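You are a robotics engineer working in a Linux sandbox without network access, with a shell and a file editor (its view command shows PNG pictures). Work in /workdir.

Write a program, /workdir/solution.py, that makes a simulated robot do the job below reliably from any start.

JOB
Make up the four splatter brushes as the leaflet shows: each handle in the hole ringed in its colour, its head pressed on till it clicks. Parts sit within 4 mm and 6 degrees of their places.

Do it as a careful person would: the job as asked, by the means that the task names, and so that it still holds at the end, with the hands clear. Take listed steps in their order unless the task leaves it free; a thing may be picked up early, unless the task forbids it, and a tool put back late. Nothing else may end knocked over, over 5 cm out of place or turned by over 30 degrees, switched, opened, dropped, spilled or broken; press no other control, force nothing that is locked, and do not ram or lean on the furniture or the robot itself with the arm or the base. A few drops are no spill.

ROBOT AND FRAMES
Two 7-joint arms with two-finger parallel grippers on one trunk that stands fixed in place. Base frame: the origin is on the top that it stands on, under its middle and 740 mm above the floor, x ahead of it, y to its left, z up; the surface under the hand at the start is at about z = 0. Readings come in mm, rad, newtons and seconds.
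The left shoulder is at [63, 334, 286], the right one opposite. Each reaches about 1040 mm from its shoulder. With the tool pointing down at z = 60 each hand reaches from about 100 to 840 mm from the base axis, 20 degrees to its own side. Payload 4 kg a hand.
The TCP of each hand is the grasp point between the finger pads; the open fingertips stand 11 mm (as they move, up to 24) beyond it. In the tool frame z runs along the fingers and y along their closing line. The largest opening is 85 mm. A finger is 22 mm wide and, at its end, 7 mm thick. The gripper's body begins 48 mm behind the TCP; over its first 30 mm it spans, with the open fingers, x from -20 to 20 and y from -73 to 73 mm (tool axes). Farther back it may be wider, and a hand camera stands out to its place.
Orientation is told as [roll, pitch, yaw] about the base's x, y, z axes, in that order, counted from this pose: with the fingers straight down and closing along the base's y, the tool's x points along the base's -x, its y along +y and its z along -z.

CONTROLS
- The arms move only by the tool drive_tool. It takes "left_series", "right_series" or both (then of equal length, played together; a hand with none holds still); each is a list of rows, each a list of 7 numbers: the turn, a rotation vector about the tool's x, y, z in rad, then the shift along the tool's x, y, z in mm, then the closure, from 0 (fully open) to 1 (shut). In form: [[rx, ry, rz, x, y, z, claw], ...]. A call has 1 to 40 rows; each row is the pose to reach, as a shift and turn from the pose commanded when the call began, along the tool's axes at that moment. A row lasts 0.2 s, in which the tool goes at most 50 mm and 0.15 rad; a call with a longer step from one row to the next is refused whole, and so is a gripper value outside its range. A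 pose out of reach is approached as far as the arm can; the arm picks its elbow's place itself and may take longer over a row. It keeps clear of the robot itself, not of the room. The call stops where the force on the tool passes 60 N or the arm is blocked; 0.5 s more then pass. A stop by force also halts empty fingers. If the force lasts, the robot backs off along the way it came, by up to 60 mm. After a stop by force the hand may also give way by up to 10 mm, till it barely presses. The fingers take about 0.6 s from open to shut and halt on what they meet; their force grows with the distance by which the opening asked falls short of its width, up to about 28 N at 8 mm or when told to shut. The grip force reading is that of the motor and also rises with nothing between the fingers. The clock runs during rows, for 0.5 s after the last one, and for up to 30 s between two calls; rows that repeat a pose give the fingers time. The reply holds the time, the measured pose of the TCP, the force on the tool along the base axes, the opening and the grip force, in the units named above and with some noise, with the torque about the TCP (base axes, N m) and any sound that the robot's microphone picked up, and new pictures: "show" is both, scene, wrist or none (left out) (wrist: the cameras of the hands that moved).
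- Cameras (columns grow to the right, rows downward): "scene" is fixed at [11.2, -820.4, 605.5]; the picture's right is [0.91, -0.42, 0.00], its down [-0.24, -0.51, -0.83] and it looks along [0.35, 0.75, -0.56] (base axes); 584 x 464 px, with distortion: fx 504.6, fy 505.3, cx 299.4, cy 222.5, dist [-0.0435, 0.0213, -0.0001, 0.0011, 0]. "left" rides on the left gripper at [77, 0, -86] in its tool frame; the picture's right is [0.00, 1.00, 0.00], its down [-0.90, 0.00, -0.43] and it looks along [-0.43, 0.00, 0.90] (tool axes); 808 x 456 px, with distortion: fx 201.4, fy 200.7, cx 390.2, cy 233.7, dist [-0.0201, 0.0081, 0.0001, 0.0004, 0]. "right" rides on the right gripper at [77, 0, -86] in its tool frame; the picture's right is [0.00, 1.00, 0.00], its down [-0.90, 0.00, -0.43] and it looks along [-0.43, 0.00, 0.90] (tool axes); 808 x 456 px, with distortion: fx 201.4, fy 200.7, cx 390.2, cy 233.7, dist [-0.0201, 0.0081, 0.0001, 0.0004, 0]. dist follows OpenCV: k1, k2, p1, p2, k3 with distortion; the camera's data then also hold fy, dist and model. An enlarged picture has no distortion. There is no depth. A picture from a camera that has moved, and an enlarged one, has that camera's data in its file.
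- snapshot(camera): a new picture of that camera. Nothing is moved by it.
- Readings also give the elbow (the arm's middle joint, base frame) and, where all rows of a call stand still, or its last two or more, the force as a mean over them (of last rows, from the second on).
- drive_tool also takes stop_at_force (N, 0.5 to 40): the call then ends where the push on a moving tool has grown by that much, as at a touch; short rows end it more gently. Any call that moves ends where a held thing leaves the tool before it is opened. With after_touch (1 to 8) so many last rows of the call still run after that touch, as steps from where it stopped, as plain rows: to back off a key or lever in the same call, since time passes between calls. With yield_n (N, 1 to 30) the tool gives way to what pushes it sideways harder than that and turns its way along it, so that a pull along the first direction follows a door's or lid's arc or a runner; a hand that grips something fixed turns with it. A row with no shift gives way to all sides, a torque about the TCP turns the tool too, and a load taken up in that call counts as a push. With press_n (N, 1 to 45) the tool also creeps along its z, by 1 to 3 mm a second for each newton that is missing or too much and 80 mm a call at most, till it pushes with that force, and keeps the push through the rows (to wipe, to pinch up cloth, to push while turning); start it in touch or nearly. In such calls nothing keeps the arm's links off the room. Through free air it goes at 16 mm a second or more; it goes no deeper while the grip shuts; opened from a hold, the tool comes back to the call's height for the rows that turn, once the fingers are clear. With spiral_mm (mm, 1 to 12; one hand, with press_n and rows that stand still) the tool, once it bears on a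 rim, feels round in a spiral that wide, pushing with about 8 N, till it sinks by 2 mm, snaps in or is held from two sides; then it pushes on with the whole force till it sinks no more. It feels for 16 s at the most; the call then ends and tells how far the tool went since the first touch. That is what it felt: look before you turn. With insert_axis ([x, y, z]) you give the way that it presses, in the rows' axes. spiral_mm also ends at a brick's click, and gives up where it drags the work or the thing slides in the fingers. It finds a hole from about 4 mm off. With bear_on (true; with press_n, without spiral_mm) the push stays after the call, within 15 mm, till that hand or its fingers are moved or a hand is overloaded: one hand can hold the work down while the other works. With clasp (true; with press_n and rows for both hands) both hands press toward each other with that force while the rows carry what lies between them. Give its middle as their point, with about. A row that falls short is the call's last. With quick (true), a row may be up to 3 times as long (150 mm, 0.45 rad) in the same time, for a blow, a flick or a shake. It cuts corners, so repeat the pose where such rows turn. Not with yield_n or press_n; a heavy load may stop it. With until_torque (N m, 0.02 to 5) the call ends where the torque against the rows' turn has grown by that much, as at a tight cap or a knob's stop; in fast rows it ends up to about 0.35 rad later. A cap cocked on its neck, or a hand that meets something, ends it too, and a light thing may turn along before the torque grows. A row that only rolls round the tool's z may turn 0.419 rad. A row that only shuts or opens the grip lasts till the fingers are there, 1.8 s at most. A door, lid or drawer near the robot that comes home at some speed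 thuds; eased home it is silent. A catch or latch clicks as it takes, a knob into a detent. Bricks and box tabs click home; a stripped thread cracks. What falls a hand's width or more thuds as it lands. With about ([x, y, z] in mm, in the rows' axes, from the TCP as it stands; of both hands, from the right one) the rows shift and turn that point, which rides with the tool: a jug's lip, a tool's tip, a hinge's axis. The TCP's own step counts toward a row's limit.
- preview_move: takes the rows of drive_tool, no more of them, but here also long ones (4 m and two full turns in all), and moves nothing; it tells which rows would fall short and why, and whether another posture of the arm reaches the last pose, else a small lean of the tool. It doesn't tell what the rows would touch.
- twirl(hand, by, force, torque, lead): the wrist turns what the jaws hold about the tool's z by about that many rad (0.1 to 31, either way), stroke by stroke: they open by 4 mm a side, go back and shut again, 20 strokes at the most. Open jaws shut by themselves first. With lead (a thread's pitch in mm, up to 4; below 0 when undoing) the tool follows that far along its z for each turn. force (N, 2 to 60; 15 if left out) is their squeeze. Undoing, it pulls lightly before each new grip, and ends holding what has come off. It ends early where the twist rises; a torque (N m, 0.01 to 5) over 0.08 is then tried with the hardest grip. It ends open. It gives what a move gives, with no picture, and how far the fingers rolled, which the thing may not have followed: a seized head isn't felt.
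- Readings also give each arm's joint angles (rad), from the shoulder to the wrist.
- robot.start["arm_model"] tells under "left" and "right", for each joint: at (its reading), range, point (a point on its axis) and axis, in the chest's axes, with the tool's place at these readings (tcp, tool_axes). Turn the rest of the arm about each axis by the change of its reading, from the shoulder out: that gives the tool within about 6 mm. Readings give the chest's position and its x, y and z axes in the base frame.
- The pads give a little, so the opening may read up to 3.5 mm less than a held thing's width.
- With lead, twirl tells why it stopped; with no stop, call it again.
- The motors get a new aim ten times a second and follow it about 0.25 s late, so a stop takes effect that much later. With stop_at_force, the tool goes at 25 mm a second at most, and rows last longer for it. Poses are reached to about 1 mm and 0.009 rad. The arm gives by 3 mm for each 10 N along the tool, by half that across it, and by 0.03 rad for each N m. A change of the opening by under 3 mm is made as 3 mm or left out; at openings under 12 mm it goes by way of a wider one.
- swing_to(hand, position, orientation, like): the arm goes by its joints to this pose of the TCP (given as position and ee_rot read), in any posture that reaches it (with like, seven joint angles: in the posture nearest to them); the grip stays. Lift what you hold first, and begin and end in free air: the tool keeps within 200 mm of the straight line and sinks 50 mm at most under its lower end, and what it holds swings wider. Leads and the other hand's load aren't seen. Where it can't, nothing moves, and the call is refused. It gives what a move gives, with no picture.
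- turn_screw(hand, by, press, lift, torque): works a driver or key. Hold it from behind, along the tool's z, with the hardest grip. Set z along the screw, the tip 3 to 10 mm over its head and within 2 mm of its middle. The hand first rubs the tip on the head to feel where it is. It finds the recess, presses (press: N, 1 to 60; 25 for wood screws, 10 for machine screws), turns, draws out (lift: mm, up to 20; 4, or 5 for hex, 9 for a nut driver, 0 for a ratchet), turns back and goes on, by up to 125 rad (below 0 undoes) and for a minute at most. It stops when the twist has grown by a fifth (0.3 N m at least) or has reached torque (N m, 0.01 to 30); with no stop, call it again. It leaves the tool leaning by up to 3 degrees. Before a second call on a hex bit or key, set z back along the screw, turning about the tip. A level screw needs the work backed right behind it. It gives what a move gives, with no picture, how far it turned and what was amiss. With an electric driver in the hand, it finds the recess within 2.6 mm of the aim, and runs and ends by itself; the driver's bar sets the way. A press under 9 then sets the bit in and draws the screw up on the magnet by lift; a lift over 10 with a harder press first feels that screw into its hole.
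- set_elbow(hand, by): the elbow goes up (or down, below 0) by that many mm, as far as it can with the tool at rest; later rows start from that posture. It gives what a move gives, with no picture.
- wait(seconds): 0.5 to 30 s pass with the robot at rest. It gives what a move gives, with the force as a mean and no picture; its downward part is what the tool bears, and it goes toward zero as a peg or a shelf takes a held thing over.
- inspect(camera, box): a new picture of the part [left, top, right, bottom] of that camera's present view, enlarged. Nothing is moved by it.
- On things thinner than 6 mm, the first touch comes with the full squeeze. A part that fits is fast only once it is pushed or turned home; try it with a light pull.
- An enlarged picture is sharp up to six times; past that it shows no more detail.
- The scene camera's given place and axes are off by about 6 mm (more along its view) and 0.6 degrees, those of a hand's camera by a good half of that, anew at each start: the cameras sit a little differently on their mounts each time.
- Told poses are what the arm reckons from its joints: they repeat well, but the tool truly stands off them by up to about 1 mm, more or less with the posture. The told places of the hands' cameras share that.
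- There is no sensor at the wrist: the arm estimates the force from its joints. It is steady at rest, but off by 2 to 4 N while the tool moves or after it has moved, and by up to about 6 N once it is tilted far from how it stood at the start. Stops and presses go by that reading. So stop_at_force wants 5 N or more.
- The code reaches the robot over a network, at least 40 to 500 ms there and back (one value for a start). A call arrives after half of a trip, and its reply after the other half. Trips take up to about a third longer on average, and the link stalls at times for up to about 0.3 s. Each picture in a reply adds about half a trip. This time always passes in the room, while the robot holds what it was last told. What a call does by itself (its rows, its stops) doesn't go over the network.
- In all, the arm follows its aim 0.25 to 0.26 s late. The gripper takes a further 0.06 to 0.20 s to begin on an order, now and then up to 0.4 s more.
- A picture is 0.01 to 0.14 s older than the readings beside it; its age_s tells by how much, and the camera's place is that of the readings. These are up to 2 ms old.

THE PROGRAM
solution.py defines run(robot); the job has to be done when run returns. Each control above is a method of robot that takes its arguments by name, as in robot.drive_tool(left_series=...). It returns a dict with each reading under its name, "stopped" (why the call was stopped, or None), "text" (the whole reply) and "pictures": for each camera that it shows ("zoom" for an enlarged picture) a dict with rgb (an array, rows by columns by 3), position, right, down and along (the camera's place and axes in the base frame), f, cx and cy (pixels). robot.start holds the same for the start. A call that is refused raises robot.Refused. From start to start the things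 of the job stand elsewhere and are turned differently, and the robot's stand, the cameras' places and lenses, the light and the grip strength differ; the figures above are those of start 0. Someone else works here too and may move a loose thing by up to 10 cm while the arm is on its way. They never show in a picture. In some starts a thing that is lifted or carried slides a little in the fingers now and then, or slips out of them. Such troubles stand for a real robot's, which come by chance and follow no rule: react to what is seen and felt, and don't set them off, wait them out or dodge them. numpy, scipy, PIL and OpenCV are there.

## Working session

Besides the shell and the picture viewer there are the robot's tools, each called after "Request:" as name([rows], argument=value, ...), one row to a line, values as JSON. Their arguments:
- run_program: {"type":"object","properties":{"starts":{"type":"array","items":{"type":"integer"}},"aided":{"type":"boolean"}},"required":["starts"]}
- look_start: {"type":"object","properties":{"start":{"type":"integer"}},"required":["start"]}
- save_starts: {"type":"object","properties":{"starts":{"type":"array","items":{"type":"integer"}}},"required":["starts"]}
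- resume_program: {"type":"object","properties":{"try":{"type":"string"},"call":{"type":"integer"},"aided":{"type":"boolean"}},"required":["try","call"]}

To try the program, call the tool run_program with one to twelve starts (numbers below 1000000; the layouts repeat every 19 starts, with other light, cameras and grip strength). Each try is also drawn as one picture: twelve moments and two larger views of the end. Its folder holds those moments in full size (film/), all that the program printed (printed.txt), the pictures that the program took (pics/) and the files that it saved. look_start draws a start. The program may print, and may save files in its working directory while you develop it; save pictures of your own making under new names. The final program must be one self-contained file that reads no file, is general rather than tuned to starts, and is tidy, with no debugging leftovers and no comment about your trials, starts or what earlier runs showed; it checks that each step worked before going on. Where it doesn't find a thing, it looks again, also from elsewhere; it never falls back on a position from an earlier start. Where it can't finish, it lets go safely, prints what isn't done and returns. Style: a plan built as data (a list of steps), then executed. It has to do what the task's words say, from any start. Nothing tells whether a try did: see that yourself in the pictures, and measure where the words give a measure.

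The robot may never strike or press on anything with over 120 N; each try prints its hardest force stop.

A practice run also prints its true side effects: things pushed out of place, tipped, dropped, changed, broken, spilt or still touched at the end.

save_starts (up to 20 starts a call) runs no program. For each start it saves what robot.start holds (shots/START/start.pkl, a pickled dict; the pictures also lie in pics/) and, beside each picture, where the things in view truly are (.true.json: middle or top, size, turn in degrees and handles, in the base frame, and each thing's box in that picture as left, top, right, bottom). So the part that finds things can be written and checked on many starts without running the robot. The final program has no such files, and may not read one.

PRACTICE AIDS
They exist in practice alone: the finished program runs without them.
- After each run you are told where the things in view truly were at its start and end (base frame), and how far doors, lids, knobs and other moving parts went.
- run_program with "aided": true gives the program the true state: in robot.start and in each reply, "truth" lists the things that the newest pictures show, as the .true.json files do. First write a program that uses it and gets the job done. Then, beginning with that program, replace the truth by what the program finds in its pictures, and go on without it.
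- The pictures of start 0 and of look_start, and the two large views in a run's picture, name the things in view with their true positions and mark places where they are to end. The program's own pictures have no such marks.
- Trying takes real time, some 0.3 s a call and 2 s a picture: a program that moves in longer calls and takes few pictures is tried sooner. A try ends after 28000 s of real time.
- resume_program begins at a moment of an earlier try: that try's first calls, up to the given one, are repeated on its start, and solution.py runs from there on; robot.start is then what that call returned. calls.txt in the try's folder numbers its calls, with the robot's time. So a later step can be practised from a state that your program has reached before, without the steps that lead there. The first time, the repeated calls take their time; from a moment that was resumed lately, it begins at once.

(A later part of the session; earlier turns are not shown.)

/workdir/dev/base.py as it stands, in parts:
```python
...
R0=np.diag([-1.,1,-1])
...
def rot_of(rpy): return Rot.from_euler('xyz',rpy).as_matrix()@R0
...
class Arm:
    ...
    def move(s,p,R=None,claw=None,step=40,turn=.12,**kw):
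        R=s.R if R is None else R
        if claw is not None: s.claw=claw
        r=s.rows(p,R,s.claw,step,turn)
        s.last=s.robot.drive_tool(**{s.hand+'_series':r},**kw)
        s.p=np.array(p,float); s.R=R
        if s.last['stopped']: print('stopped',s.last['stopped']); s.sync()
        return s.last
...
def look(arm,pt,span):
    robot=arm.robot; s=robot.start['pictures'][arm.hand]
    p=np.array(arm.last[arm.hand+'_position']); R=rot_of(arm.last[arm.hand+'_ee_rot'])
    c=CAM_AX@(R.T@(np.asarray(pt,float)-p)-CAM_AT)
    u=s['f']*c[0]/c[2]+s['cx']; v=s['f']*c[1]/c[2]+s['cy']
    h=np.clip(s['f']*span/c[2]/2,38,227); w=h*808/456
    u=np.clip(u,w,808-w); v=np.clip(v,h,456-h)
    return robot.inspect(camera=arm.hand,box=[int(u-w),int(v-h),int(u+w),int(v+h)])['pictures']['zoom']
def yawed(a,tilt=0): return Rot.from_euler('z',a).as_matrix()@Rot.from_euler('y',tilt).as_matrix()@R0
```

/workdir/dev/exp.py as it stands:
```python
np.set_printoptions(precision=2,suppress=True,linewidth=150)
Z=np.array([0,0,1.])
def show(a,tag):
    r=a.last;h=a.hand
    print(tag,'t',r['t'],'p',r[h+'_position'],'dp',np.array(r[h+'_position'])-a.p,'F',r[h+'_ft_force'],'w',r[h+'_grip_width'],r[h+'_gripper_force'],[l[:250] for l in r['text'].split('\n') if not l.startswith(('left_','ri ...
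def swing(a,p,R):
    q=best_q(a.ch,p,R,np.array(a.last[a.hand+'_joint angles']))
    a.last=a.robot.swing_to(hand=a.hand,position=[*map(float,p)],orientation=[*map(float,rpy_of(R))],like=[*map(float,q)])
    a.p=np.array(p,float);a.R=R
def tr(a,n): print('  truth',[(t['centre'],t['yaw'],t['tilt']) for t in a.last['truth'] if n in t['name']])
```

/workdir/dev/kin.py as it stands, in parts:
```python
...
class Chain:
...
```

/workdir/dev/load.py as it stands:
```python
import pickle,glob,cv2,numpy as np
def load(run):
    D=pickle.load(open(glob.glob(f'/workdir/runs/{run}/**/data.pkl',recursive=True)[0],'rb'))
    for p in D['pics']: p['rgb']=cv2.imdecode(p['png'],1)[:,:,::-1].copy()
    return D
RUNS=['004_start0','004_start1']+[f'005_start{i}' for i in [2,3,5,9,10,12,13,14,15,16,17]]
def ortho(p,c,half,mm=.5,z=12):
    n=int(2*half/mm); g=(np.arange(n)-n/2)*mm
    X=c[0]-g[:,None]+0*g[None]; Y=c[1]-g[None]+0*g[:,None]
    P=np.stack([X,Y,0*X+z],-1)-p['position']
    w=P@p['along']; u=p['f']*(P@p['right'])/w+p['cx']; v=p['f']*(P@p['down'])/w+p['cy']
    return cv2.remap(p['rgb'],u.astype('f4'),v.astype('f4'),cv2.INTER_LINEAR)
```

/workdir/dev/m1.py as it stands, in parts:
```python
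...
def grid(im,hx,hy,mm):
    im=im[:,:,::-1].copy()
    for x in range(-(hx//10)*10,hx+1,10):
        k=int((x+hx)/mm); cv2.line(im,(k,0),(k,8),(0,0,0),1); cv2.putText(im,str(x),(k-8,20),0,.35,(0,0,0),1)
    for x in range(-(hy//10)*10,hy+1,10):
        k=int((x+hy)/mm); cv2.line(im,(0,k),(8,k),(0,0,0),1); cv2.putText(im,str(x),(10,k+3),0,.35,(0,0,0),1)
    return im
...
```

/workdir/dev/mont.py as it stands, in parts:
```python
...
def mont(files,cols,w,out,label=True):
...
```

View /workdir/view/a.png

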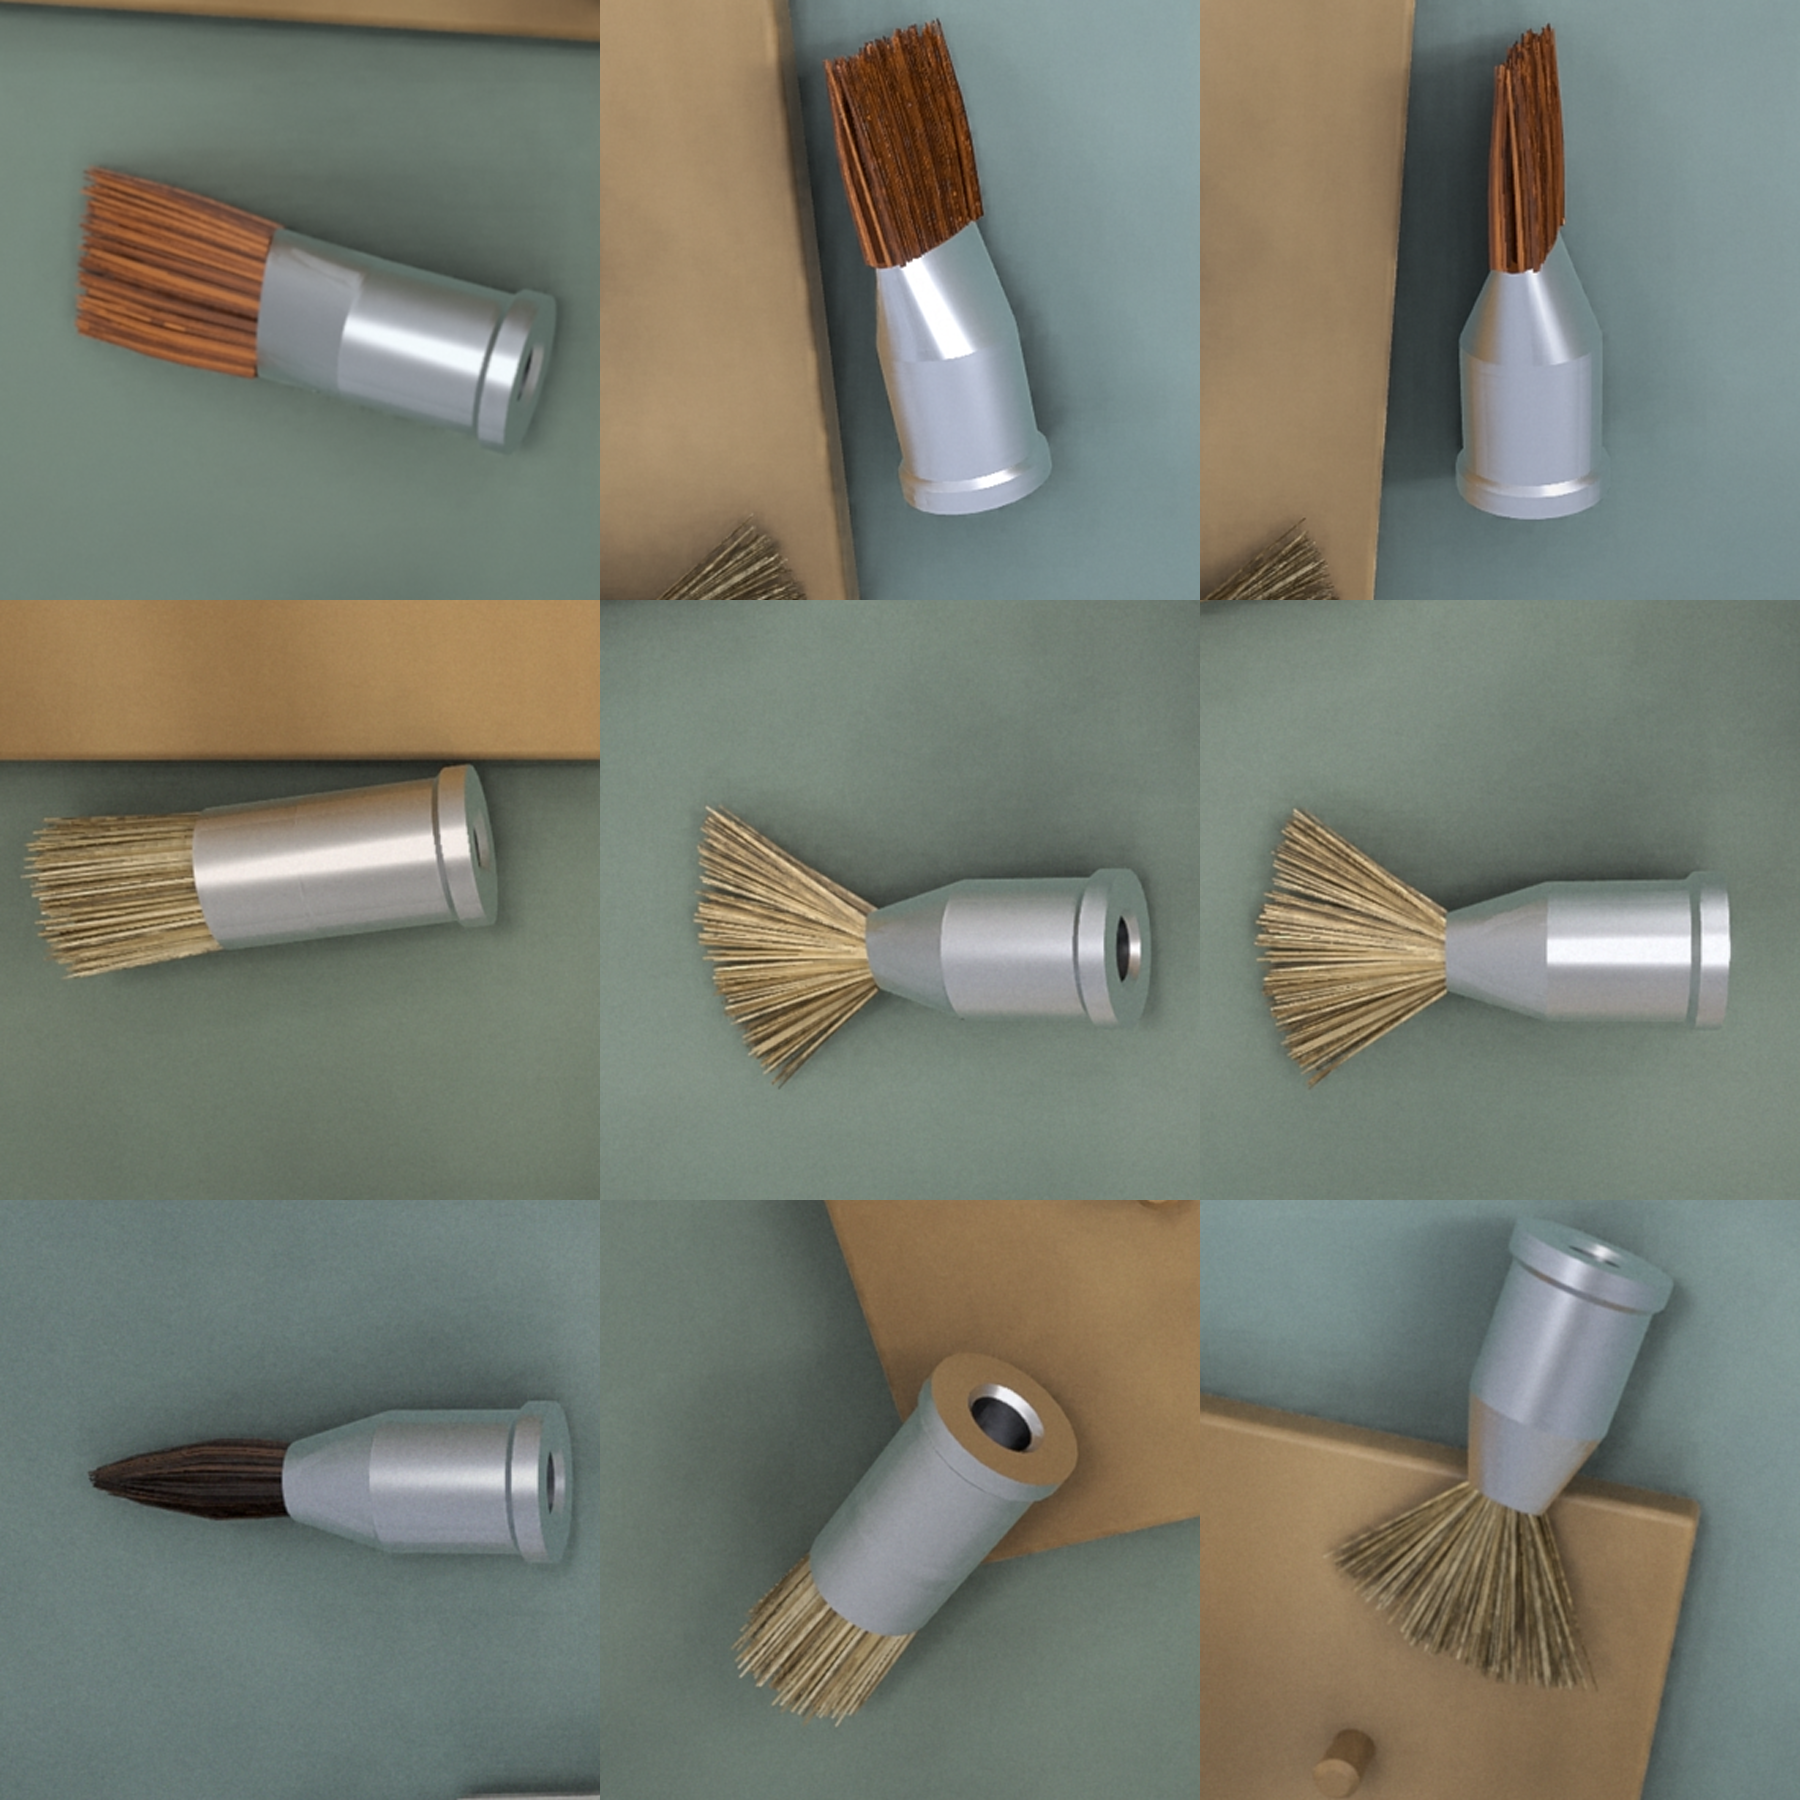

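```bash
cd /workdir; cat dev/base.py dev/kin.py dev/exp.py > solution.py; cat >> solution.py <<'EOF'
import pickle
def run(robot):
    T={t['name']:t for t in robot.start['truth']}
    D={'truth':T,'pics':[]}
    def keep(tag,arm,p):
        p=dict(p); p['png']=cv2.imencode('.png',p.pop('rgb')[:,:,::-1])[1]; p['tag']=tag; p['hand']=arm.hand
        p['tcp']=arm.last[arm.hand+'_position']; p['rpy']=arm.last[arm.hand+'_ee_rot']; p['q']=arm.last[arm.hand+'_joint angles']; p['w']=arm.last[arm.hand+'_grip_width']
        D['pics'].append(p)
    L=Arm(robot,'left'); Rr=Arm(robot,'right')
    for a in (L,Rr): a.ch=Chain(robot.start,a.hand)
    L.move([L.p[0]-50,L.p[1],360],R0); Rr.move([Rr.p[0]-50,Rr.p[1],360],R0)
    L.move([300,520,300],R0); Rr.move([300,-520,300],R0)
    c=np.array(T['brush stand']['centre'])+[0,0,26]
    for a,sg in ((L,1),(Rr,-1)):
        a.move([330,sg*520,150],yawed(0,.3))
        for cl in (0,.62,1,0):
            a.move(a.p,claw=cl); a.last=robot.wait(seconds=.5)
            keep('fing',a,look(a,a.p+a.R[:,2]*5,50 if cl else 75))
        a.move([330,sg*480,250],R0)
        for d,y,t,r in [((30,0,170),0,0,0),((70,70,170),0,0,0),((70,-70,170),0,0,0),((0,0,90),0,0,0),((0,0,170),-sg*.8,0,0),((0,0,170),sg*.8,0,0),((0,0,150),0,.5,0),((0,0,150),0,0,.5),((0,0,150),0,0,-.5)]:
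            R=Rot.from_euler('x',r).as_matrix()@yawed(y,t); p=c+np.array(d)
            if r or t: p=c-R[:,2]*150-R[:,0]*25
            a.move(p,R); keep('ring',a,look(a,c,230))
        a.move([330,sg*200,300],R0); a.move([300,sg*520,300],R0)
    pickle.dump(D,open('data.pkl','wb'))
EOF
```

```text
(no output)
```

Request:
run_program(starts=[4,6,7,18], aided=true)

```text
start 4: the program ran to its end; ended at 88 s after 72 calls; force stops 0; side effects: none; picture: runs/009_start4/film.png
truly, at the start (base frame, mm): brush stand middle [387.0, 33.0, 26.0], turned 39.0 degrees; red brush handle middle [385.0, 298.0, 25.0], turned 168.0 degrees; blue brush handle middle [284.0, 321.0, 25.0], turned 168.0 degrees; black brush handle middle [436.0, 287.0, 25.0], turned 168.0 degrees; yellow brush handle middle [335.0, 310.0, 25.0], turned 168.0 degrees; flat brush head middle [311.0, -187.0, 15.0], turned 10.0 degrees; stencil brush head middle [427.0, -163.0, 14.0], turned 73.0 degrees; fan brush head middle [439.0, -311.0, 15.0], turned -139.0 degrees; round brush head middle [383.0, -204.0, 15.0], turned 113.0 degrees; handle board middle [359.0, 304.0, 13.0], turned -102.0 degrees; brush leaflet middle [640.0, 27.0, 133.0], turned -89.0 degrees; brush head board middle [377.0, -243.0, 9.0], turned -101.0 degrees
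truly, at the end (base frame, mm): brush stand middle [387.0, 33.0, 26.0], turned 39.0 degrees; red brush handle middle [385.0, 298.0, 25.0], turned 168.0 degrees; blue brush handle middle [284.0, 321.0, 25.0], turned 168.0 degrees; black brush handle middle [436.0, 287.0, 25.0], turned 168.0 degrees; yellow brush handle middle [335.0, 310.0, 25.0], turned 168.0 degrees; flat brush head middle [311.0, -187.0, 15.0], turned 10.0 degrees; stencil brush head middle [427.0, -163.0, 14.0], turned 73.0 degrees; fan brush head middle [439.0, -311.0, 15.0], turned -139.0 degrees; round brush head middle [383.0, -204.0, 15.0], turned 113.0 degrees; handle board middle [359.0, 304.0, 13.0], turned -102.0 degrees; brush head board middle [377.0, -243.0, 9.0], turned -101.0 degrees

start 6: the program ran to its end; ended at 86 s after 72 calls; force stops 0; side effects: none; picture: runs/009_start6/film.png
truly, at the start (base frame, mm): brush stand middle [323.0, -8.0, 26.0], turned 78.0 degrees; red brush handle middle [434.0, 277.0, 25.0], turned 174.0 degrees; blue brush handle middle [330.0, 288.0, 25.0], turned 174.0 degrees; black brush handle middle [485.0, 271.0, 25.0], turned 174.0 degrees; yellow brush handle middle [382.0, 282.0, 25.0], turned 174.0 degrees; flat brush head middle [323.0, -302.0, 15.0], turned 154.0 degrees; stencil brush head middle [398.0, -242.0, 17.0], turned 161.0 degrees; fan brush head middle [385.0, -296.0, 15.0], turned 99.0 degrees; round brush head middle [419.0, -366.0, 7.0], turned 92.0 degrees; handle board middle [407.0, 279.0, 13.0], turned -97.0 degrees; brush leaflet middle [615.0, -90.0, 133.0], turned -80.0 degrees; brush head board middle [385.0, -255.0, 9.0], turned -90.0 degrees
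truly, at the end (base frame, mm): brush stand middle [323.0, -8.0, 26.0], turned 78.0 degrees; red brush handle middle [434.0, 277.0, 25.0], turned 174.0 degrees; blue brush handle middle [330.0, 288.0, 25.0], turned 174.0 degrees; black brush handle middle [485.0, 271.0, 25.0], turned 174.0 degrees; yellow brush handle middle [382.0, 282.0, 25.0], turned 174.0 degrees; flat brush head middle [323.0, -302.0, 15.0], turned 154.0 degrees; stencil brush head middle [398.0, -242.0, 17.0], turned 161.0 degrees; fan brush head middle [385.0, -296.0, 15.0], turned 99.0 degrees; round brush head middle [419.0, -366.0, 7.0], turned 92.0 degrees; handle board middle [407.0, 279.0, 13.0], turned -97.0 degrees; brush head board middle [385.0, -255.0, 9.0], turned -90.0 degrees

start 7: the program ran to its end; ended at 102 s after 72 calls; force stops 0; side effects: none; picture: runs/009_start7/film.png
truly, at the start (base frame, mm): brush stand middle [342.0, 4.0, 26.0], turned -178.0 degrees; red brush handle middle [401.0, 252.0, 25.0], turned 175.0 degrees; blue brush handle middle [298.0, 261.0, 25.0], turned 175.0 degrees; black brush handle middle [453.0, 247.0, 25.0], turned 175.0 degrees; yellow brush handle middle [350.0, 257.0, 25.0], turned 175.0 degrees; flat brush head middle [354.0, -213.0, 9.0], turned -57.0 degrees; stencil brush head middle [466.0, -304.0, 17.0], turned -120.0 degrees; fan brush head middle [322.0, -322.0, 14.0], turned -60.0 degrees; round brush head middle [334.0, -417.0, 7.0], turned -105.0 degrees; brush head board middle [387.0, -291.0, 9.0], turned -71.0 degrees; handle board middle [375.0, 254.0, 13.0], turned -95.0 degrees; brush leaflet middle [627.0, -79.0, 133.0], turned -88.0 degrees
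truly, at the end (base frame, mm): brush stand middle [342.0, 4.0, 26.0], turned -178.0 degrees; red brush handle middle [401.0, 252.0, 25.0], turned 175.0 degrees; blue brush handle middle [298.0, 261.0, 25.0], turned 175.0 degrees; black brush handle middle [453.0, 247.0, 25.0], turned 175.0 degrees; yellow brush handle middle [350.0, 257.0, 25.0], turned 175.0 degrees; flat brush head middle [354.0, -213.0, 9.0], turned -57.0 degrees; stencil brush head middle [466.0, -304.0, 17.0], turned -120.0 degrees; fan brush head middle [322.0, -322.0, 14.0], turned -60.0 degrees; round brush head middle [334.0, -417.0, 7.0], turned -105.0 degrees; pink silk middle [113.0, 709.0, 17.0], its own corners [[138.0, 771.0, 0.0], [152.0, 641.0, 0.0], [43.0, 609.0, 0.0], [46.0, 822.0, 2.0]], 43% lying open; brush head board middle [387.0, -291.0, 9.0], turned -71.0 degrees; splatter board leaflet middle [473.0, 1050.0, 133.0], turned -90.0 degrees; handle board middle [375.0, 254.0, 13.0], turned -95.0 degrees

start 18: the program ran to its end; ended at 97 s after 72 calls; force stops 0; side effects: none; picture: runs/009_start18/film.png
truly, at the start (base frame, mm): brush stand middle [337.0, -56.0, 26.0], turned 45.0 degrees; red brush handle middle [416.0, 251.0, 25.0], turned 174.0 degrees; blue brush handle middle [312.0, 263.0, 25.0], turned 174.0 degrees; black brush handle middle [467.0, 246.0, 25.0], turned 174.0 degrees; yellow brush handle middle [364.0, 257.0, 25.0], turned 174.0 degrees; flat brush head middle [442.0, -391.0, 7.0], turned 88.0 degrees; stencil brush head middle [245.0, -311.0, 9.0], turned -93.0 degrees; fan brush head middle [490.0, -294.0, 11.0], turned 122.0 degrees; round brush head middle [341.0, -309.0, 15.0], turned -149.0 degrees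; brush head board middle [391.0, -288.0, 9.0], turned -90.0 degrees; brush leaflet middle [645.0, 47.0, 133.0], turned -86.0 degrees; handle board middle [389.0, 254.0, 13.0], turned -96.0 degrees
truly, at the end (base frame, mm): brush stand middle [337.0, -56.0, 26.0], turned 45.0 degrees; red brush handle middle [416.0, 251.0, 25.0], turned 174.0 degrees; blue brush handle middle [312.0, 263.0, 25.0], turned 174.0 degrees; black brush handle middle [467.0, 246.0, 25.0], turned 174.0 degrees; yellow brush handle middle [364.0, 257.0, 25.0], turned 174.0 degrees; flat brush head middle [442.0, -391.0, 7.0], turned 88.0 degrees; stencil brush head middle [245.0, -311.0, 9.0], turned -93.0 degrees; fan brush head middle [490.0, -294.0, 11.0], turned 122.0 degrees; round brush head middle [341.0, -309.0, 15.0], turned -149.0 degrees; pink silk middle [113.0, 709.0, 17.0], its own corners [[138.0, 771.0, 0.0], [152.0, 641.0, 0.0], [43.0, 609.0, 0.0], [46.0, 822.0, 2.0]], 43% lying open; brush head board middle [391.0, -288.0, 9.0], turned -90.0 degrees; splatter board leaflet middle [473.0, 1050.0, 133.0], turned -90.0 degrees; handle board middle [389.0, 254.0, 13.0], turned -96.0 degrees
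```

```bash
cd /workdir; ls runs | tail -4; python3 -c "
import sys; sys.path.insert(0,'dev')
from load import *; from mont import mont
D=load('009_start6')
mont([D['pics'][k]['rgb'][:,:,::-1].copy() for k in (0,1,2,13,8,10)],2,808,'view/a.png')
print([p['w'] for p in D['pics']])
"
```

```text
009_start18
009_start4
009_start6
009_start7
[85.1, 32.8, 0.0, 84.7, 84.7, 84.7, 84.7, 84.7, 84.7, 84.7, 84.7, 84.7, 84.7, 85.1, 32.3, 0.0, 84.7, 84.7, 84.7, 84.7, 84.7, 84.7, 84.7, 84.7, 84.7, 84.7]
```

View /workdir/view/a.png

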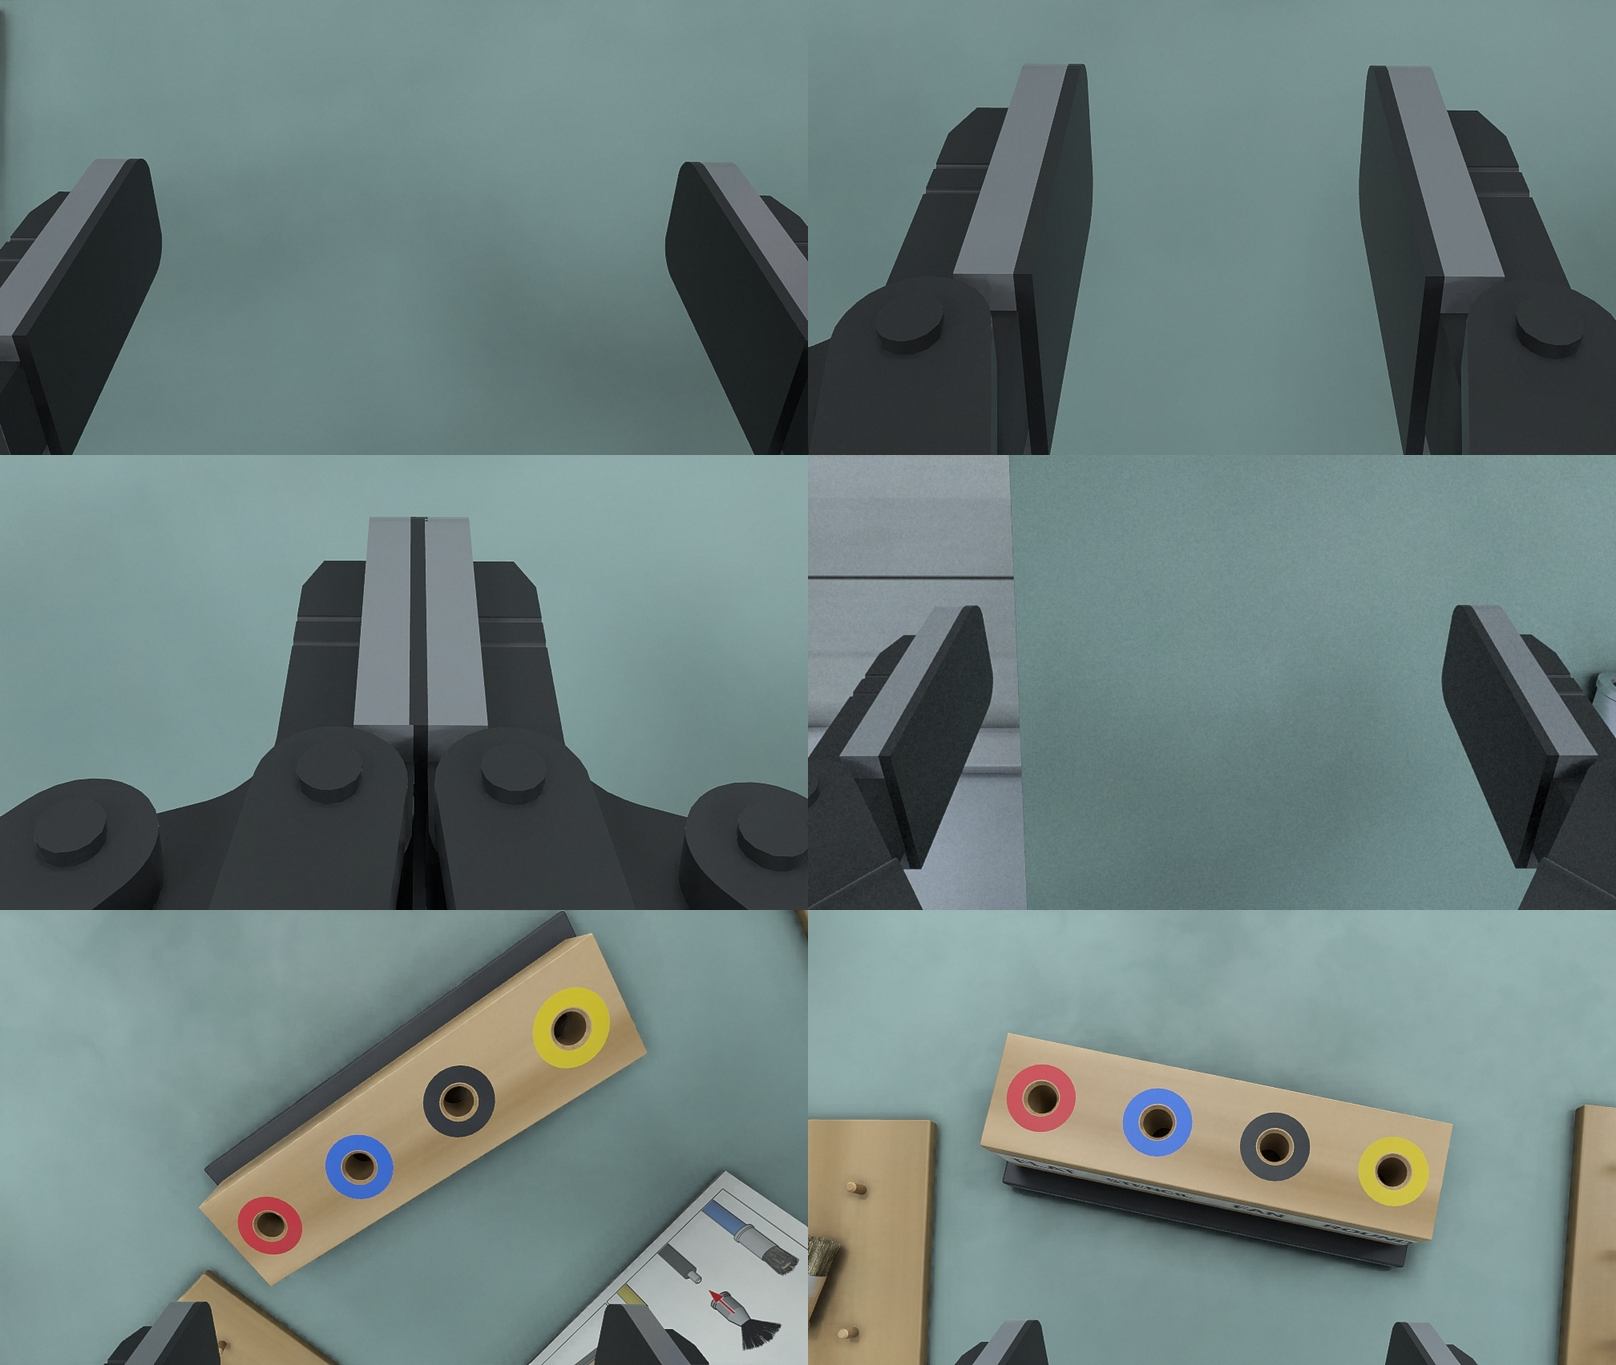

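```bash
cd /workdir; cat > dev/cal1.py <<'EOF'
import sys; sys.path.insert(0,'dev')
from load import *; from base import *
from scipy.optimize import least_squares
from scipy import ndimage as ndi
np.set_printoptions(precision=2,suppress=True,linewidth=150)
def proj(p,P):
    d=P-p['position']; w=d@p['along']
    return np.stack([p['f']*(d@p['right'])/w+p['cx'],p['f']*(d@p['down'])/w+p['cy']],-1)
def samp(im,uv): return cv2.remap(im,uv[...,0].astype('f4'),uv[...,1].astype('f4'),cv2.INTER_LINEAR,borderValue=(np.nan,)*3)
def ring(p,c):
    im=cv2.GaussianBlur(p['rgb'].astype('f4'),(0,0),.8); c=np.array(c,float)
    th=np.linspace(0,2*np.pi,72,endpoint=False); d=np.stack([np.cos(th),np.sin(th),0*th],1)
    for w in (6,4,2.5,2):
        r=17.5+np.arange(-w,w+.01,.1)
        s=samp(im,proj(p,c+d[:,None]*r[None,:,None]))
        if np.isnan(s).any(): return None
        g=np.linalg.norm(ndi.gaussian_filter1d(s,3,1,order=1),axis=2)
        rr=r[g.argmax(1)]
        A=np.c_[d[:,:2],np.ones(72),np.cos(2*th),np.sin(2*th)]
        x=least_squares(lambda x:A@x-rr,[0,0,17.5,0,0],loss='cauchy',f_scale=.3).x
        c[:2]+=x[:2]
    return c,x[2],np.median(abs(A@x-rr))
CAL={}
if __name__=='__main__':
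  for run in ['009_start4','009_start6','009_start7','009_start18']:
    D=load(run); s=D['truth']['brush stand']; y=np.radians(s['yaw']); d=np.array([np.cos(y),np.sin(y),0]); c0=np.array(s['centre'])+[0,0,26]
    for hand in ('left','right'):
        obs=[];k=0
        for p in D['pics']:
            if p['tag']=='ring' and p['hand']==hand:
                A=np.array([p['right'],p['down'],p['along']]); k+=1
                for j,o in enumerate((-90,-30,30,90)):
                    r=ring(p,c0+d*o)
                    if r is None or r[2]>.2: continue
                    v=A@(r[0]-p['position']); obs.append((k,j,o,A,p['position'],v/v[2],r[1]))
        def res(x,obs):
            Q=Rot.from_rotvec(x[3:6]/57.3).as_matrix(); out=[]
            dd=np.array([np.cos(y+x[9]/57.3),np.sin(y+x[9]/57.3),0])
            for k,j,o,A,pos,v,_ in obs:
                w=Q.T@(A@(c0+x[6:9]+dd*o-pos)-x[:3]); out+=list((w-v*w[2])[:2])
            return np.array(out)
        f=least_squares(lambda x:np.r_[res(x,obs)/.3,x[:3]/3,x[3:6]/.35],np.zeros(10))
        r=res(f.x,obs); sd=np.sqrt(np.diag(np.linalg.inv(f.jac.T@f.jac)))
        print(run,hand,len(obs),'t',f.x[:3],'rot',f.x[3:6],'stand',f.x[6:],'rms %.2f max %.2f'%(r.std(),abs(r).max()),'R %.2f'%np.mean([o[6] for o in obs]))
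        for sel in ([1,2,3,4],[2,3,4,5,6],[2,3,7,8,9]):
            o2=[o for o in obs if o[0] in sel]
            g=least_squares(lambda x:np.r_[res(x,o2)/.3,x[:3]/3,x[3:6]/.35],np.zeros(10)); print('     ',sel,g.x-f.x,'%.2f'%res(g.x,o2).std())
        CAL[run,hand]=f.x
  print(sd); pickle.dump(CAL,open('dev/cal.pkl','wb'))
EOF
python3 dev/cal1.py
```

```text
009_start4 left 32 t [1.54 0.34 3.25] rot [ 0.03  0.12 -0.36] stand [ 1.56 -0.76 -0.32 -0.23] rms 0.11 max 0.30 R 17.49
      [1, 2, 3, 4] [-1.56 -0.34 -3.11  0.09  0.07 -0.01 -2.04 -1.3   2.68  0.05] 0.10
      [2, 3, 4, 5, 6] [-0.15  1.19 -2.53 -0.02  0.03 -0.01 -0.02 -0.    2.86 -0.01] 0.08
      [2, 3, 7, 8, 9] [-0.23 -1.59 -0.44 -0.1   0.01 -0.03 -1.21 -0.24  0.04  0.04] 0.10
009_start4 right 34 t [-0.2  -0.68  6.09] rot [-0.24  0.13 -0.27] stand [ 0.77  0.49 -0.21 -0.23] rms 0.10 max 0.25 R 17.67
      [1, 2, 3, 4] [ 0.07  0.68 -6.24  0.03  0.03  0.04 -2.18  0.19  5.99 -0.03] 0.06
      [2, 3, 4, 5, 6] [-0.27  2.65 -5.37  0.    0.05  0.02  0.03 -0.14  6.18 -0.01] 0.05
      [2, 3, 7, 8, 9] [ 0.1  -0.64 -0.27  0.02 -0.04  0.02 -0.7   0.01 -0.13 -0.02] 0.08
009_start6 left 36 t [-0.77  2.16  6.32] rot [ 0.28 -0.07 -0.38] stand [ 0.16 -1.24 -0.12  0.26] rms 0.17 max 0.59 R 17.77
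      [1, 2, 3, 4] [ 0.77 -2.16 -6.3  -0.07  0.01 -0.01 -4.29  0.77  4.9   0.02] 0.09
      [2, 3, 4, 5, 6] [ 0.06  1.66 -4.45 -0.08 -0.    0.    0.07  0.04  4.84 -0.  ] 0.07
      [2, 3, 7, 8, 9] [-1.1  -0.22 -0.23  0.06  0.03 -0.   -0.59 -1.04 -0.05  0.02] 0.17
009_start6 right 36 t [ 0.02 -0.33 -7.02] rot [-0.1  -0.03 -0.03] stand [-0.46  0.38 -0.71  0.27] rms 0.11 max 0.35 R 16.85
      [1, 2, 3, 4] [-0.05  0.43  6.75 -0.07 -0.03 -0.    3.6  -0.18 -5.81 -0.01] 0.13
      [2, 3, 4, 5, 6] [ 0.11 -2.71  5.21 -0.05 -0.01 -0.01 -0.02  0.05 -5.77  0.  ] 0.11
      [2, 3, 7, 8, 9] [-0.32  0.46  0.26  0.06  0.    0.03  0.18 -0.22 -0.05 -0.02] 0.10
009_start7 left 29 t [ 2.43  1.09 -3.95] rot [ 0.36 -0.24  0.09] stand [-0.94  0.54 -0.27  0.45] rms 0.14 max 0.39 R 16.95
      [1, 2, 3, 4] [-2.39 -1.01  3.71 -0.17 -0.19 -0.03  1.45 -3.33 -3.49 -0.04] 0.08
      [2, 3, 4, 5, 6] [ 0.26 -2.28  3.22 -0.13 -0.05 -0.03 -0.03 -0.16 -3.78  0.02] 0.07
      [2, 3, 7, 8, 9] [ 0.02 -0.4  -0.25  0.04  0.06  0.04 -0.71  0.37  0.04 -0.03] 0.15
009_start7 right 25 t [-5.27  2.08 -0.96] rot [-0.16 -0.11 -0.32] stand [ 0.13 -0.18 -0.33  0.32] rms 0.10 max 0.24 R 17.16
      [1, 2, 3, 4] [ 5.27 -2.08  0.96 -0.    0.06  0.01 -1.49  5.56 -1.77  0.02] 0.04
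      [2, 3, 4, 5, 6] [-0.13 -0.61  1.75  0.05  0.01  0.01  0.01 -0.04 -1.84 -0.  ] 0.07
      [2, 3, 7, 8, 9] [ 1.24 -0.15 -0.03  0.03  0.05  0.04 -0.32  1.56  0.05 -0.03] 0.06
009_start18 left 30 t [-2.46  0.6  -4.76] rot [ 0.22 -0.03  0.03] stand [-0.35 -1.32 -0.12 -0.29] rms 0.34 max 1.86 R 16.93
      [1, 2, 3, 4] [ 2.53 -0.57  4.69 -0.04  0.14 -0.05  1.92  3.02 -4.71  0.1 ] 0.20
      [2, 3, 4, 5, 6] [ 0.09 -1.64  4.28  0.04 -0.03  0.04 -0.04  0.08 -4.43 -0.05] 0.42
      [2, 3, 7, 8, 9] [ 0.3   0.1  -0.01 -0.09  0.03  0.1   0.22  0.5  -0.4  -0.09] 0.14
009_start18 right 27 t [-3.17 -1.51  8.48] rot [0.19 0.04 0.22] stand [ 0.28  0.37 -0.37 -0.29] rms 0.16 max 0.35 R 17.95
      [1, 2, 3, 4] [ 3.19  1.53 -8.52 -0.02 -0.03  0.03 -2.26  3.18  8.29 -0.05] 0.14
      [2, 3, 4, 5, 6] [-0.02  3.81 -7.42  0.05  0.01  0.02  0.05  0.03  8.38 -0.  ] 0.06
      [2, 3, 7, 8, 9] [-0.46 -0.73 -0.41 -0.2  -0.13 -0.06  0.06 -1.14  0.12  0.01] 0.08
[0.46 0.49 0.35 0.11 0.1  0.07 0.18 0.18 0.21 0.09]
```

```bash
cd /workdir; cat > dev/cal2.py <<'EOF'
import sys; sys.path.insert(0,'dev')
from cal1 import *; from mont import mont; from m1 import grid
CAL=pickle.load(open('dev/cal.pkl','rb'))
def fixed(p,x):
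    A=np.array([p['right'],p['down'],p['along']]); Q=Rot.from_rotvec(x[3:6]/57.3).as_matrix(); B=Q.T@A
    return dict(p,position=p['position']+A.T@x[:3],right=B[0],down=B[1],along=B[2])
ims=[]
for run in ['009_start4','009_start6','009_start7','009_start18']:
    D=load(run)
    for hand in ('left','right'):
        F=[fixed(p,CAL[run,hand]) for p in D['pics'] if p['tag']=='fing' and p['hand']==hand]
        p=F[2]; R=rot_of(p['rpy']); Y,Zz=np.meshgrid(np.arange(-25,25.01,.1),np.arange(35,-35.01,-.1))
        P=np.array(p['tcp'])+np.stack([0*Y+11,Y,Zz],-1)@R.T
        im=np.nan_to_num(samp(p['rgb'].astype('f4'),proj(p,P))); g=im.mean(2)
        col=ndi.gaussian_filter1d(np.r_[g[:,200:230].T,g[:,270:300].T].mean(0),2,order=1); row=np.linalg.norm(ndi.gaussian_filter1d(im[300:400].mean(0),2,0,order=1),axis=1)
        A=np.array([p['right'],p['down'],p['along']])
        print(run,hand,'tip z %.2f rear %.2f'%(35-.1*(50+col[50:200].argmin()),35-.1*(400+col[400:550].argmin())),'y %.2f %.2f'%(-25+.1*(160+row[160:220].argmax()),-25+.1*(290+row[290:340].argmax())), 'nominal cam',R.T@(D['pics'][2 if hand=='left' else 15]['position']-p['tcp']))
        ims.append(grid(im.astype('u1'),25,35,.1))
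mont(ims[:4],4,400,'view/a.png')
EOF
python3 dev/cal2.py
```

```text
009_start4 left tip z 18.00 rear -15.20 y -6.10 5.00 nominal cam [ 76.04  -0.86 -86.12]
009_start4 right tip z 19.60 rear -13.90 y -4.90 6.40 nominal cam [ 76.39   0.26 -85.54]
009_start6 left tip z 19.60 rear -13.90 y -6.50 4.70 nominal cam [ 76.13  -1.2  -86.09]
009_start6 right tip z 20.10 rear -13.20 y -4.60 6.60 nominal cam [ 76.11   0.44 -85.64]
009_start7 left tip z 22.50 rear -11.90 y -5.70 5.80 nominal cam [ 78.02   0.16 -85.36]
009_start7 right tip z 20.60 rear -13.00 y -5.60 5.70 nominal cam [ 76.77  -0.37 -85.43]
009_start18 left tip z 21.40 rear -12.60 y -6.60 4.90 nominal cam [ 77.22  -0.92 -85.86]
009_start18 right tip z 19.40 rear -14.00 y -5.40 5.80 nominal cam [ 76.25  -0.17 -85.43]
```

View /workdir/view/a.png

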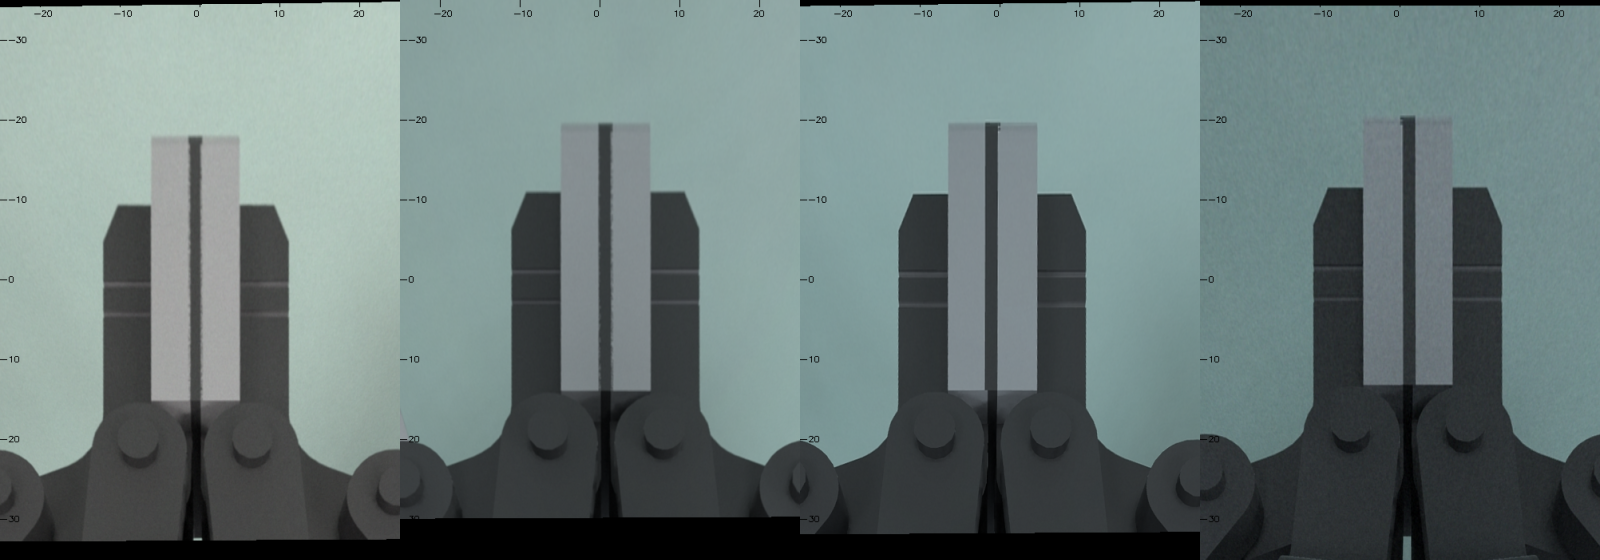

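```bash
cd /workdir; python3 - <<'EOF'
import sys; sys.path.insert(0,'dev')
from cal1 import *
for run in ['009_start4','009_start7']:
    D=load(run)
    for hand in ('left','right'):
        o=[]
        for p in D['pics']:
            if p['hand']!=hand: continue
            R=rot_of(p['rpy']); A=np.array([p['right'],p['down'],p['along']])
            o.append(np.r_[R.T@(p['position']-p['tcp']),np.degrees(Rot.from_matrix((A@R).T@CAM_AX).as_rotvec()),p['f']])
        o=np.array(o); print(run,hand); print(o[[0,3,4,5,7,8,9,10,11,12]].T[:6])
EOF
```

```text
009_start4 left
[[ 76.01  76.04  75.93  75.77  75.73  75.52  76.5   76.03  75.87  75.68]
 [ -0.86  -0.86  -0.42  -0.57  -0.75   0.1   -1.11  -0.82  -0.68   0.23]
 [-86.02 -86.12 -86.03 -85.85 -86.05 -85.68 -85.85 -86.11 -86.37 -85.31]
 [ -0.01  -0.     0.12  -0.1   -0.07  -0.12   0.09  -0.1    0.04  -0.  ]
 [ -0.15  -0.15  -0.22  -0.15   0.01  -0.05  -0.09  -0.2   -0.07  -0.09]
 [ -0.02  -0.01   0.02   0.01   0.09  -0.08   0.04  -0.05  -0.02   0.06]]
009_start4 right
[[ 76.39  76.49  76.53  76.77  76.67  76.17  76.91  76.58  76.78  77.16]
 [  0.16   0.16   0.34   0.44   0.54   0.11   0.48   0.41   0.06   0.71]
 [-85.55 -85.52 -84.95 -85.48 -85.38 -85.69 -85.26 -85.31 -85.5  -85.52]
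 [  0.01   0.01   0.02  -0.02   0.     0.2   -0.09   0.03   0.02  -0.02]
 [ -0.08  -0.08  -0.09  -0.1   -0.12  -0.02  -0.09  -0.21   0.    -0.08]
 [ -0.03  -0.02   0.07   0.04   0.02   0.03  -0.05   0.06   0.07   0.  ]]
009_start7 left
[[ 77.89  77.92  77.86  77.86  78.1   77.75  77.49  78.14  78.    77.74]
 [  0.16   0.16   0.2    0.14   0.07  -1.24   0.95  -0.27   0.31   0.22]
 [-85.29 -85.39 -86.37 -86.07 -86.   -86.05 -85.9  -85.12 -85.48 -85.81]
 [ -0.04  -0.03  -0.05  -0.07  -0.05   0.01   0.01  -0.12   0.01  -0.27]
 [ -0.01  -0.02   0.04   0.02   0.04  -0.02  -0.02  -0.18   0.05   0.01]
 [ -0.04  -0.03   0.09  -0.01   0.07  -0.04   0.14  -0.07   0.06  -0.02]]
009_start7 right
[[ 76.77  76.8   76.93  76.99  76.73  76.94  76.45  77.09  76.46  76.5 ]
 [ -0.37  -0.47  -0.3   -0.84  -0.3    0.2   -0.28   0.    -0.77  -0.32]
 [-85.43 -85.52 -85.55 -85.42 -85.45 -85.8  -85.5  -85.73 -86.15 -85.11]
 [ -0.07  -0.08  -0.03  -0.22  -0.03  -0.02  -0.01   0.02  -0.    -0.09]
 [ -0.03  -0.03   0.01  -0.11  -0.     0.03   0.02  -0.19   0.1    0.01]
 [  0.05   0.05   0.08   0.05   0.07   0.08   0.04   0.05   0.1    0.06]]
```

```bash
cd /workdir; sed -e "s/obs.append((k,j,o,A,p\['position'\]/R=rot_of(p['rpy']); obs.append((k,j,o,CAM_AX@R.T,p['tcp']+R@CAM_AT/" -e "s/cal.pkl/calT.pkl/" -e "s/for sel in .*/for sel in ():/" dev/cal1.py > dev/cal1t.py; python3 dev/cal1t.py; sed -e "s/cal.pkl/calT.pkl/" -e "s/^    A=np.array(\[p\['right'\],p\['down'\],p\['along'\]\]); Q/    R=rot_of(p['rpy']); p=dict(p,position=p['tcp']+R@CAM_AT); A=CAM_AX@R.T; Q/" dev/cal2.py > dev/cal2t.py; python3 dev/cal2t.py | cut -c1-70
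```

```text
009_start4 left 32 t [ 1.54 -0.89  2.65] rot [-0.34  0.09 -0.22] stand [-0.06 -0.22  0.48 -0.37] rms 0.22 max 0.57 R 17.49
009_start4 right 34 t [-0.17 -0.64  5.19] rot [-0.25  0.08 -0.22] stand [-0.03  0.05  0.89 -0.28] rms 0.22 max 0.48 R 17.67
009_start6 left 36 t [-0.77  3.27  6.45] rot [ 0.5  -0.04 -0.39] stand [-0.59 -0.42  0.12  0.3 ] rms 0.17 max 0.63 R 17.77
009_start6 right 36 t [-0.17 -0.38 -7.36] rot [-0.17  0.04  0.1 ] stand [-0.77 -0.05  0.14  0.19] rms 0.18 max 0.37 R 16.85
009_start7 left 29 t [ 2.2   1.29 -4.33] rot [ 0.25 -0.18  0.19] stand [0.58 0.65 0.59 0.39] rms 0.27 max 0.73 R 16.95
009_start7 right 25 t [-6.22  3.11 -1.09] rot [-0.09  0.12 -0.28] stand [0.47 0.04 0.78 0.42] rms 0.15 max 0.32 R 17.16
009_start18 left 30 t [-3.06  1.04 -5.65] rot [ 0.2   0.21 -0.03] stand [ 0.03  0.21  0.54 -0.21] rms 0.39 max 1.91 R 16.93
009_start18 right 27 t [-3.16 -1.52  8.84] rot [0.16 0.06 0.18] stand [-0.52  0.55 -0.49 -0.21] rms 0.16 max 0.46 R 17.95
[0.46 0.49 0.35 0.11 0.1  0.07 0.18 0.18 0.21 0.09]
009_start4 left tip z 21.00 rear -13.10 y -5.60 5.90 nominal cam [ 76.
009_start4 right tip z 20.10 rear -14.00 y -5.40 6.10 nominal cam [ 76
009_start6 left tip z 19.90 rear -13.90 y -5.50 5.80 nominal cam [ 76.
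009_start6 right tip z 20.70 rear -12.90 y -5.30 6.00 nominal cam [ 76
009_start7 left tip z 19.20 rear -14.40 y -5.90 5.30 nominal cam [ 78.
009_start7 right tip z 18.80 rear -14.60 y -5.90 5.40 nominal cam [ 76
009_start18 left tip z 20.30 rear -13.70 y -5.70 5.70 nominal cam [ 77
009_start18 right tip z 20.30 rear -13.50 y -5.20 6.10 nominal cam [ 7
```

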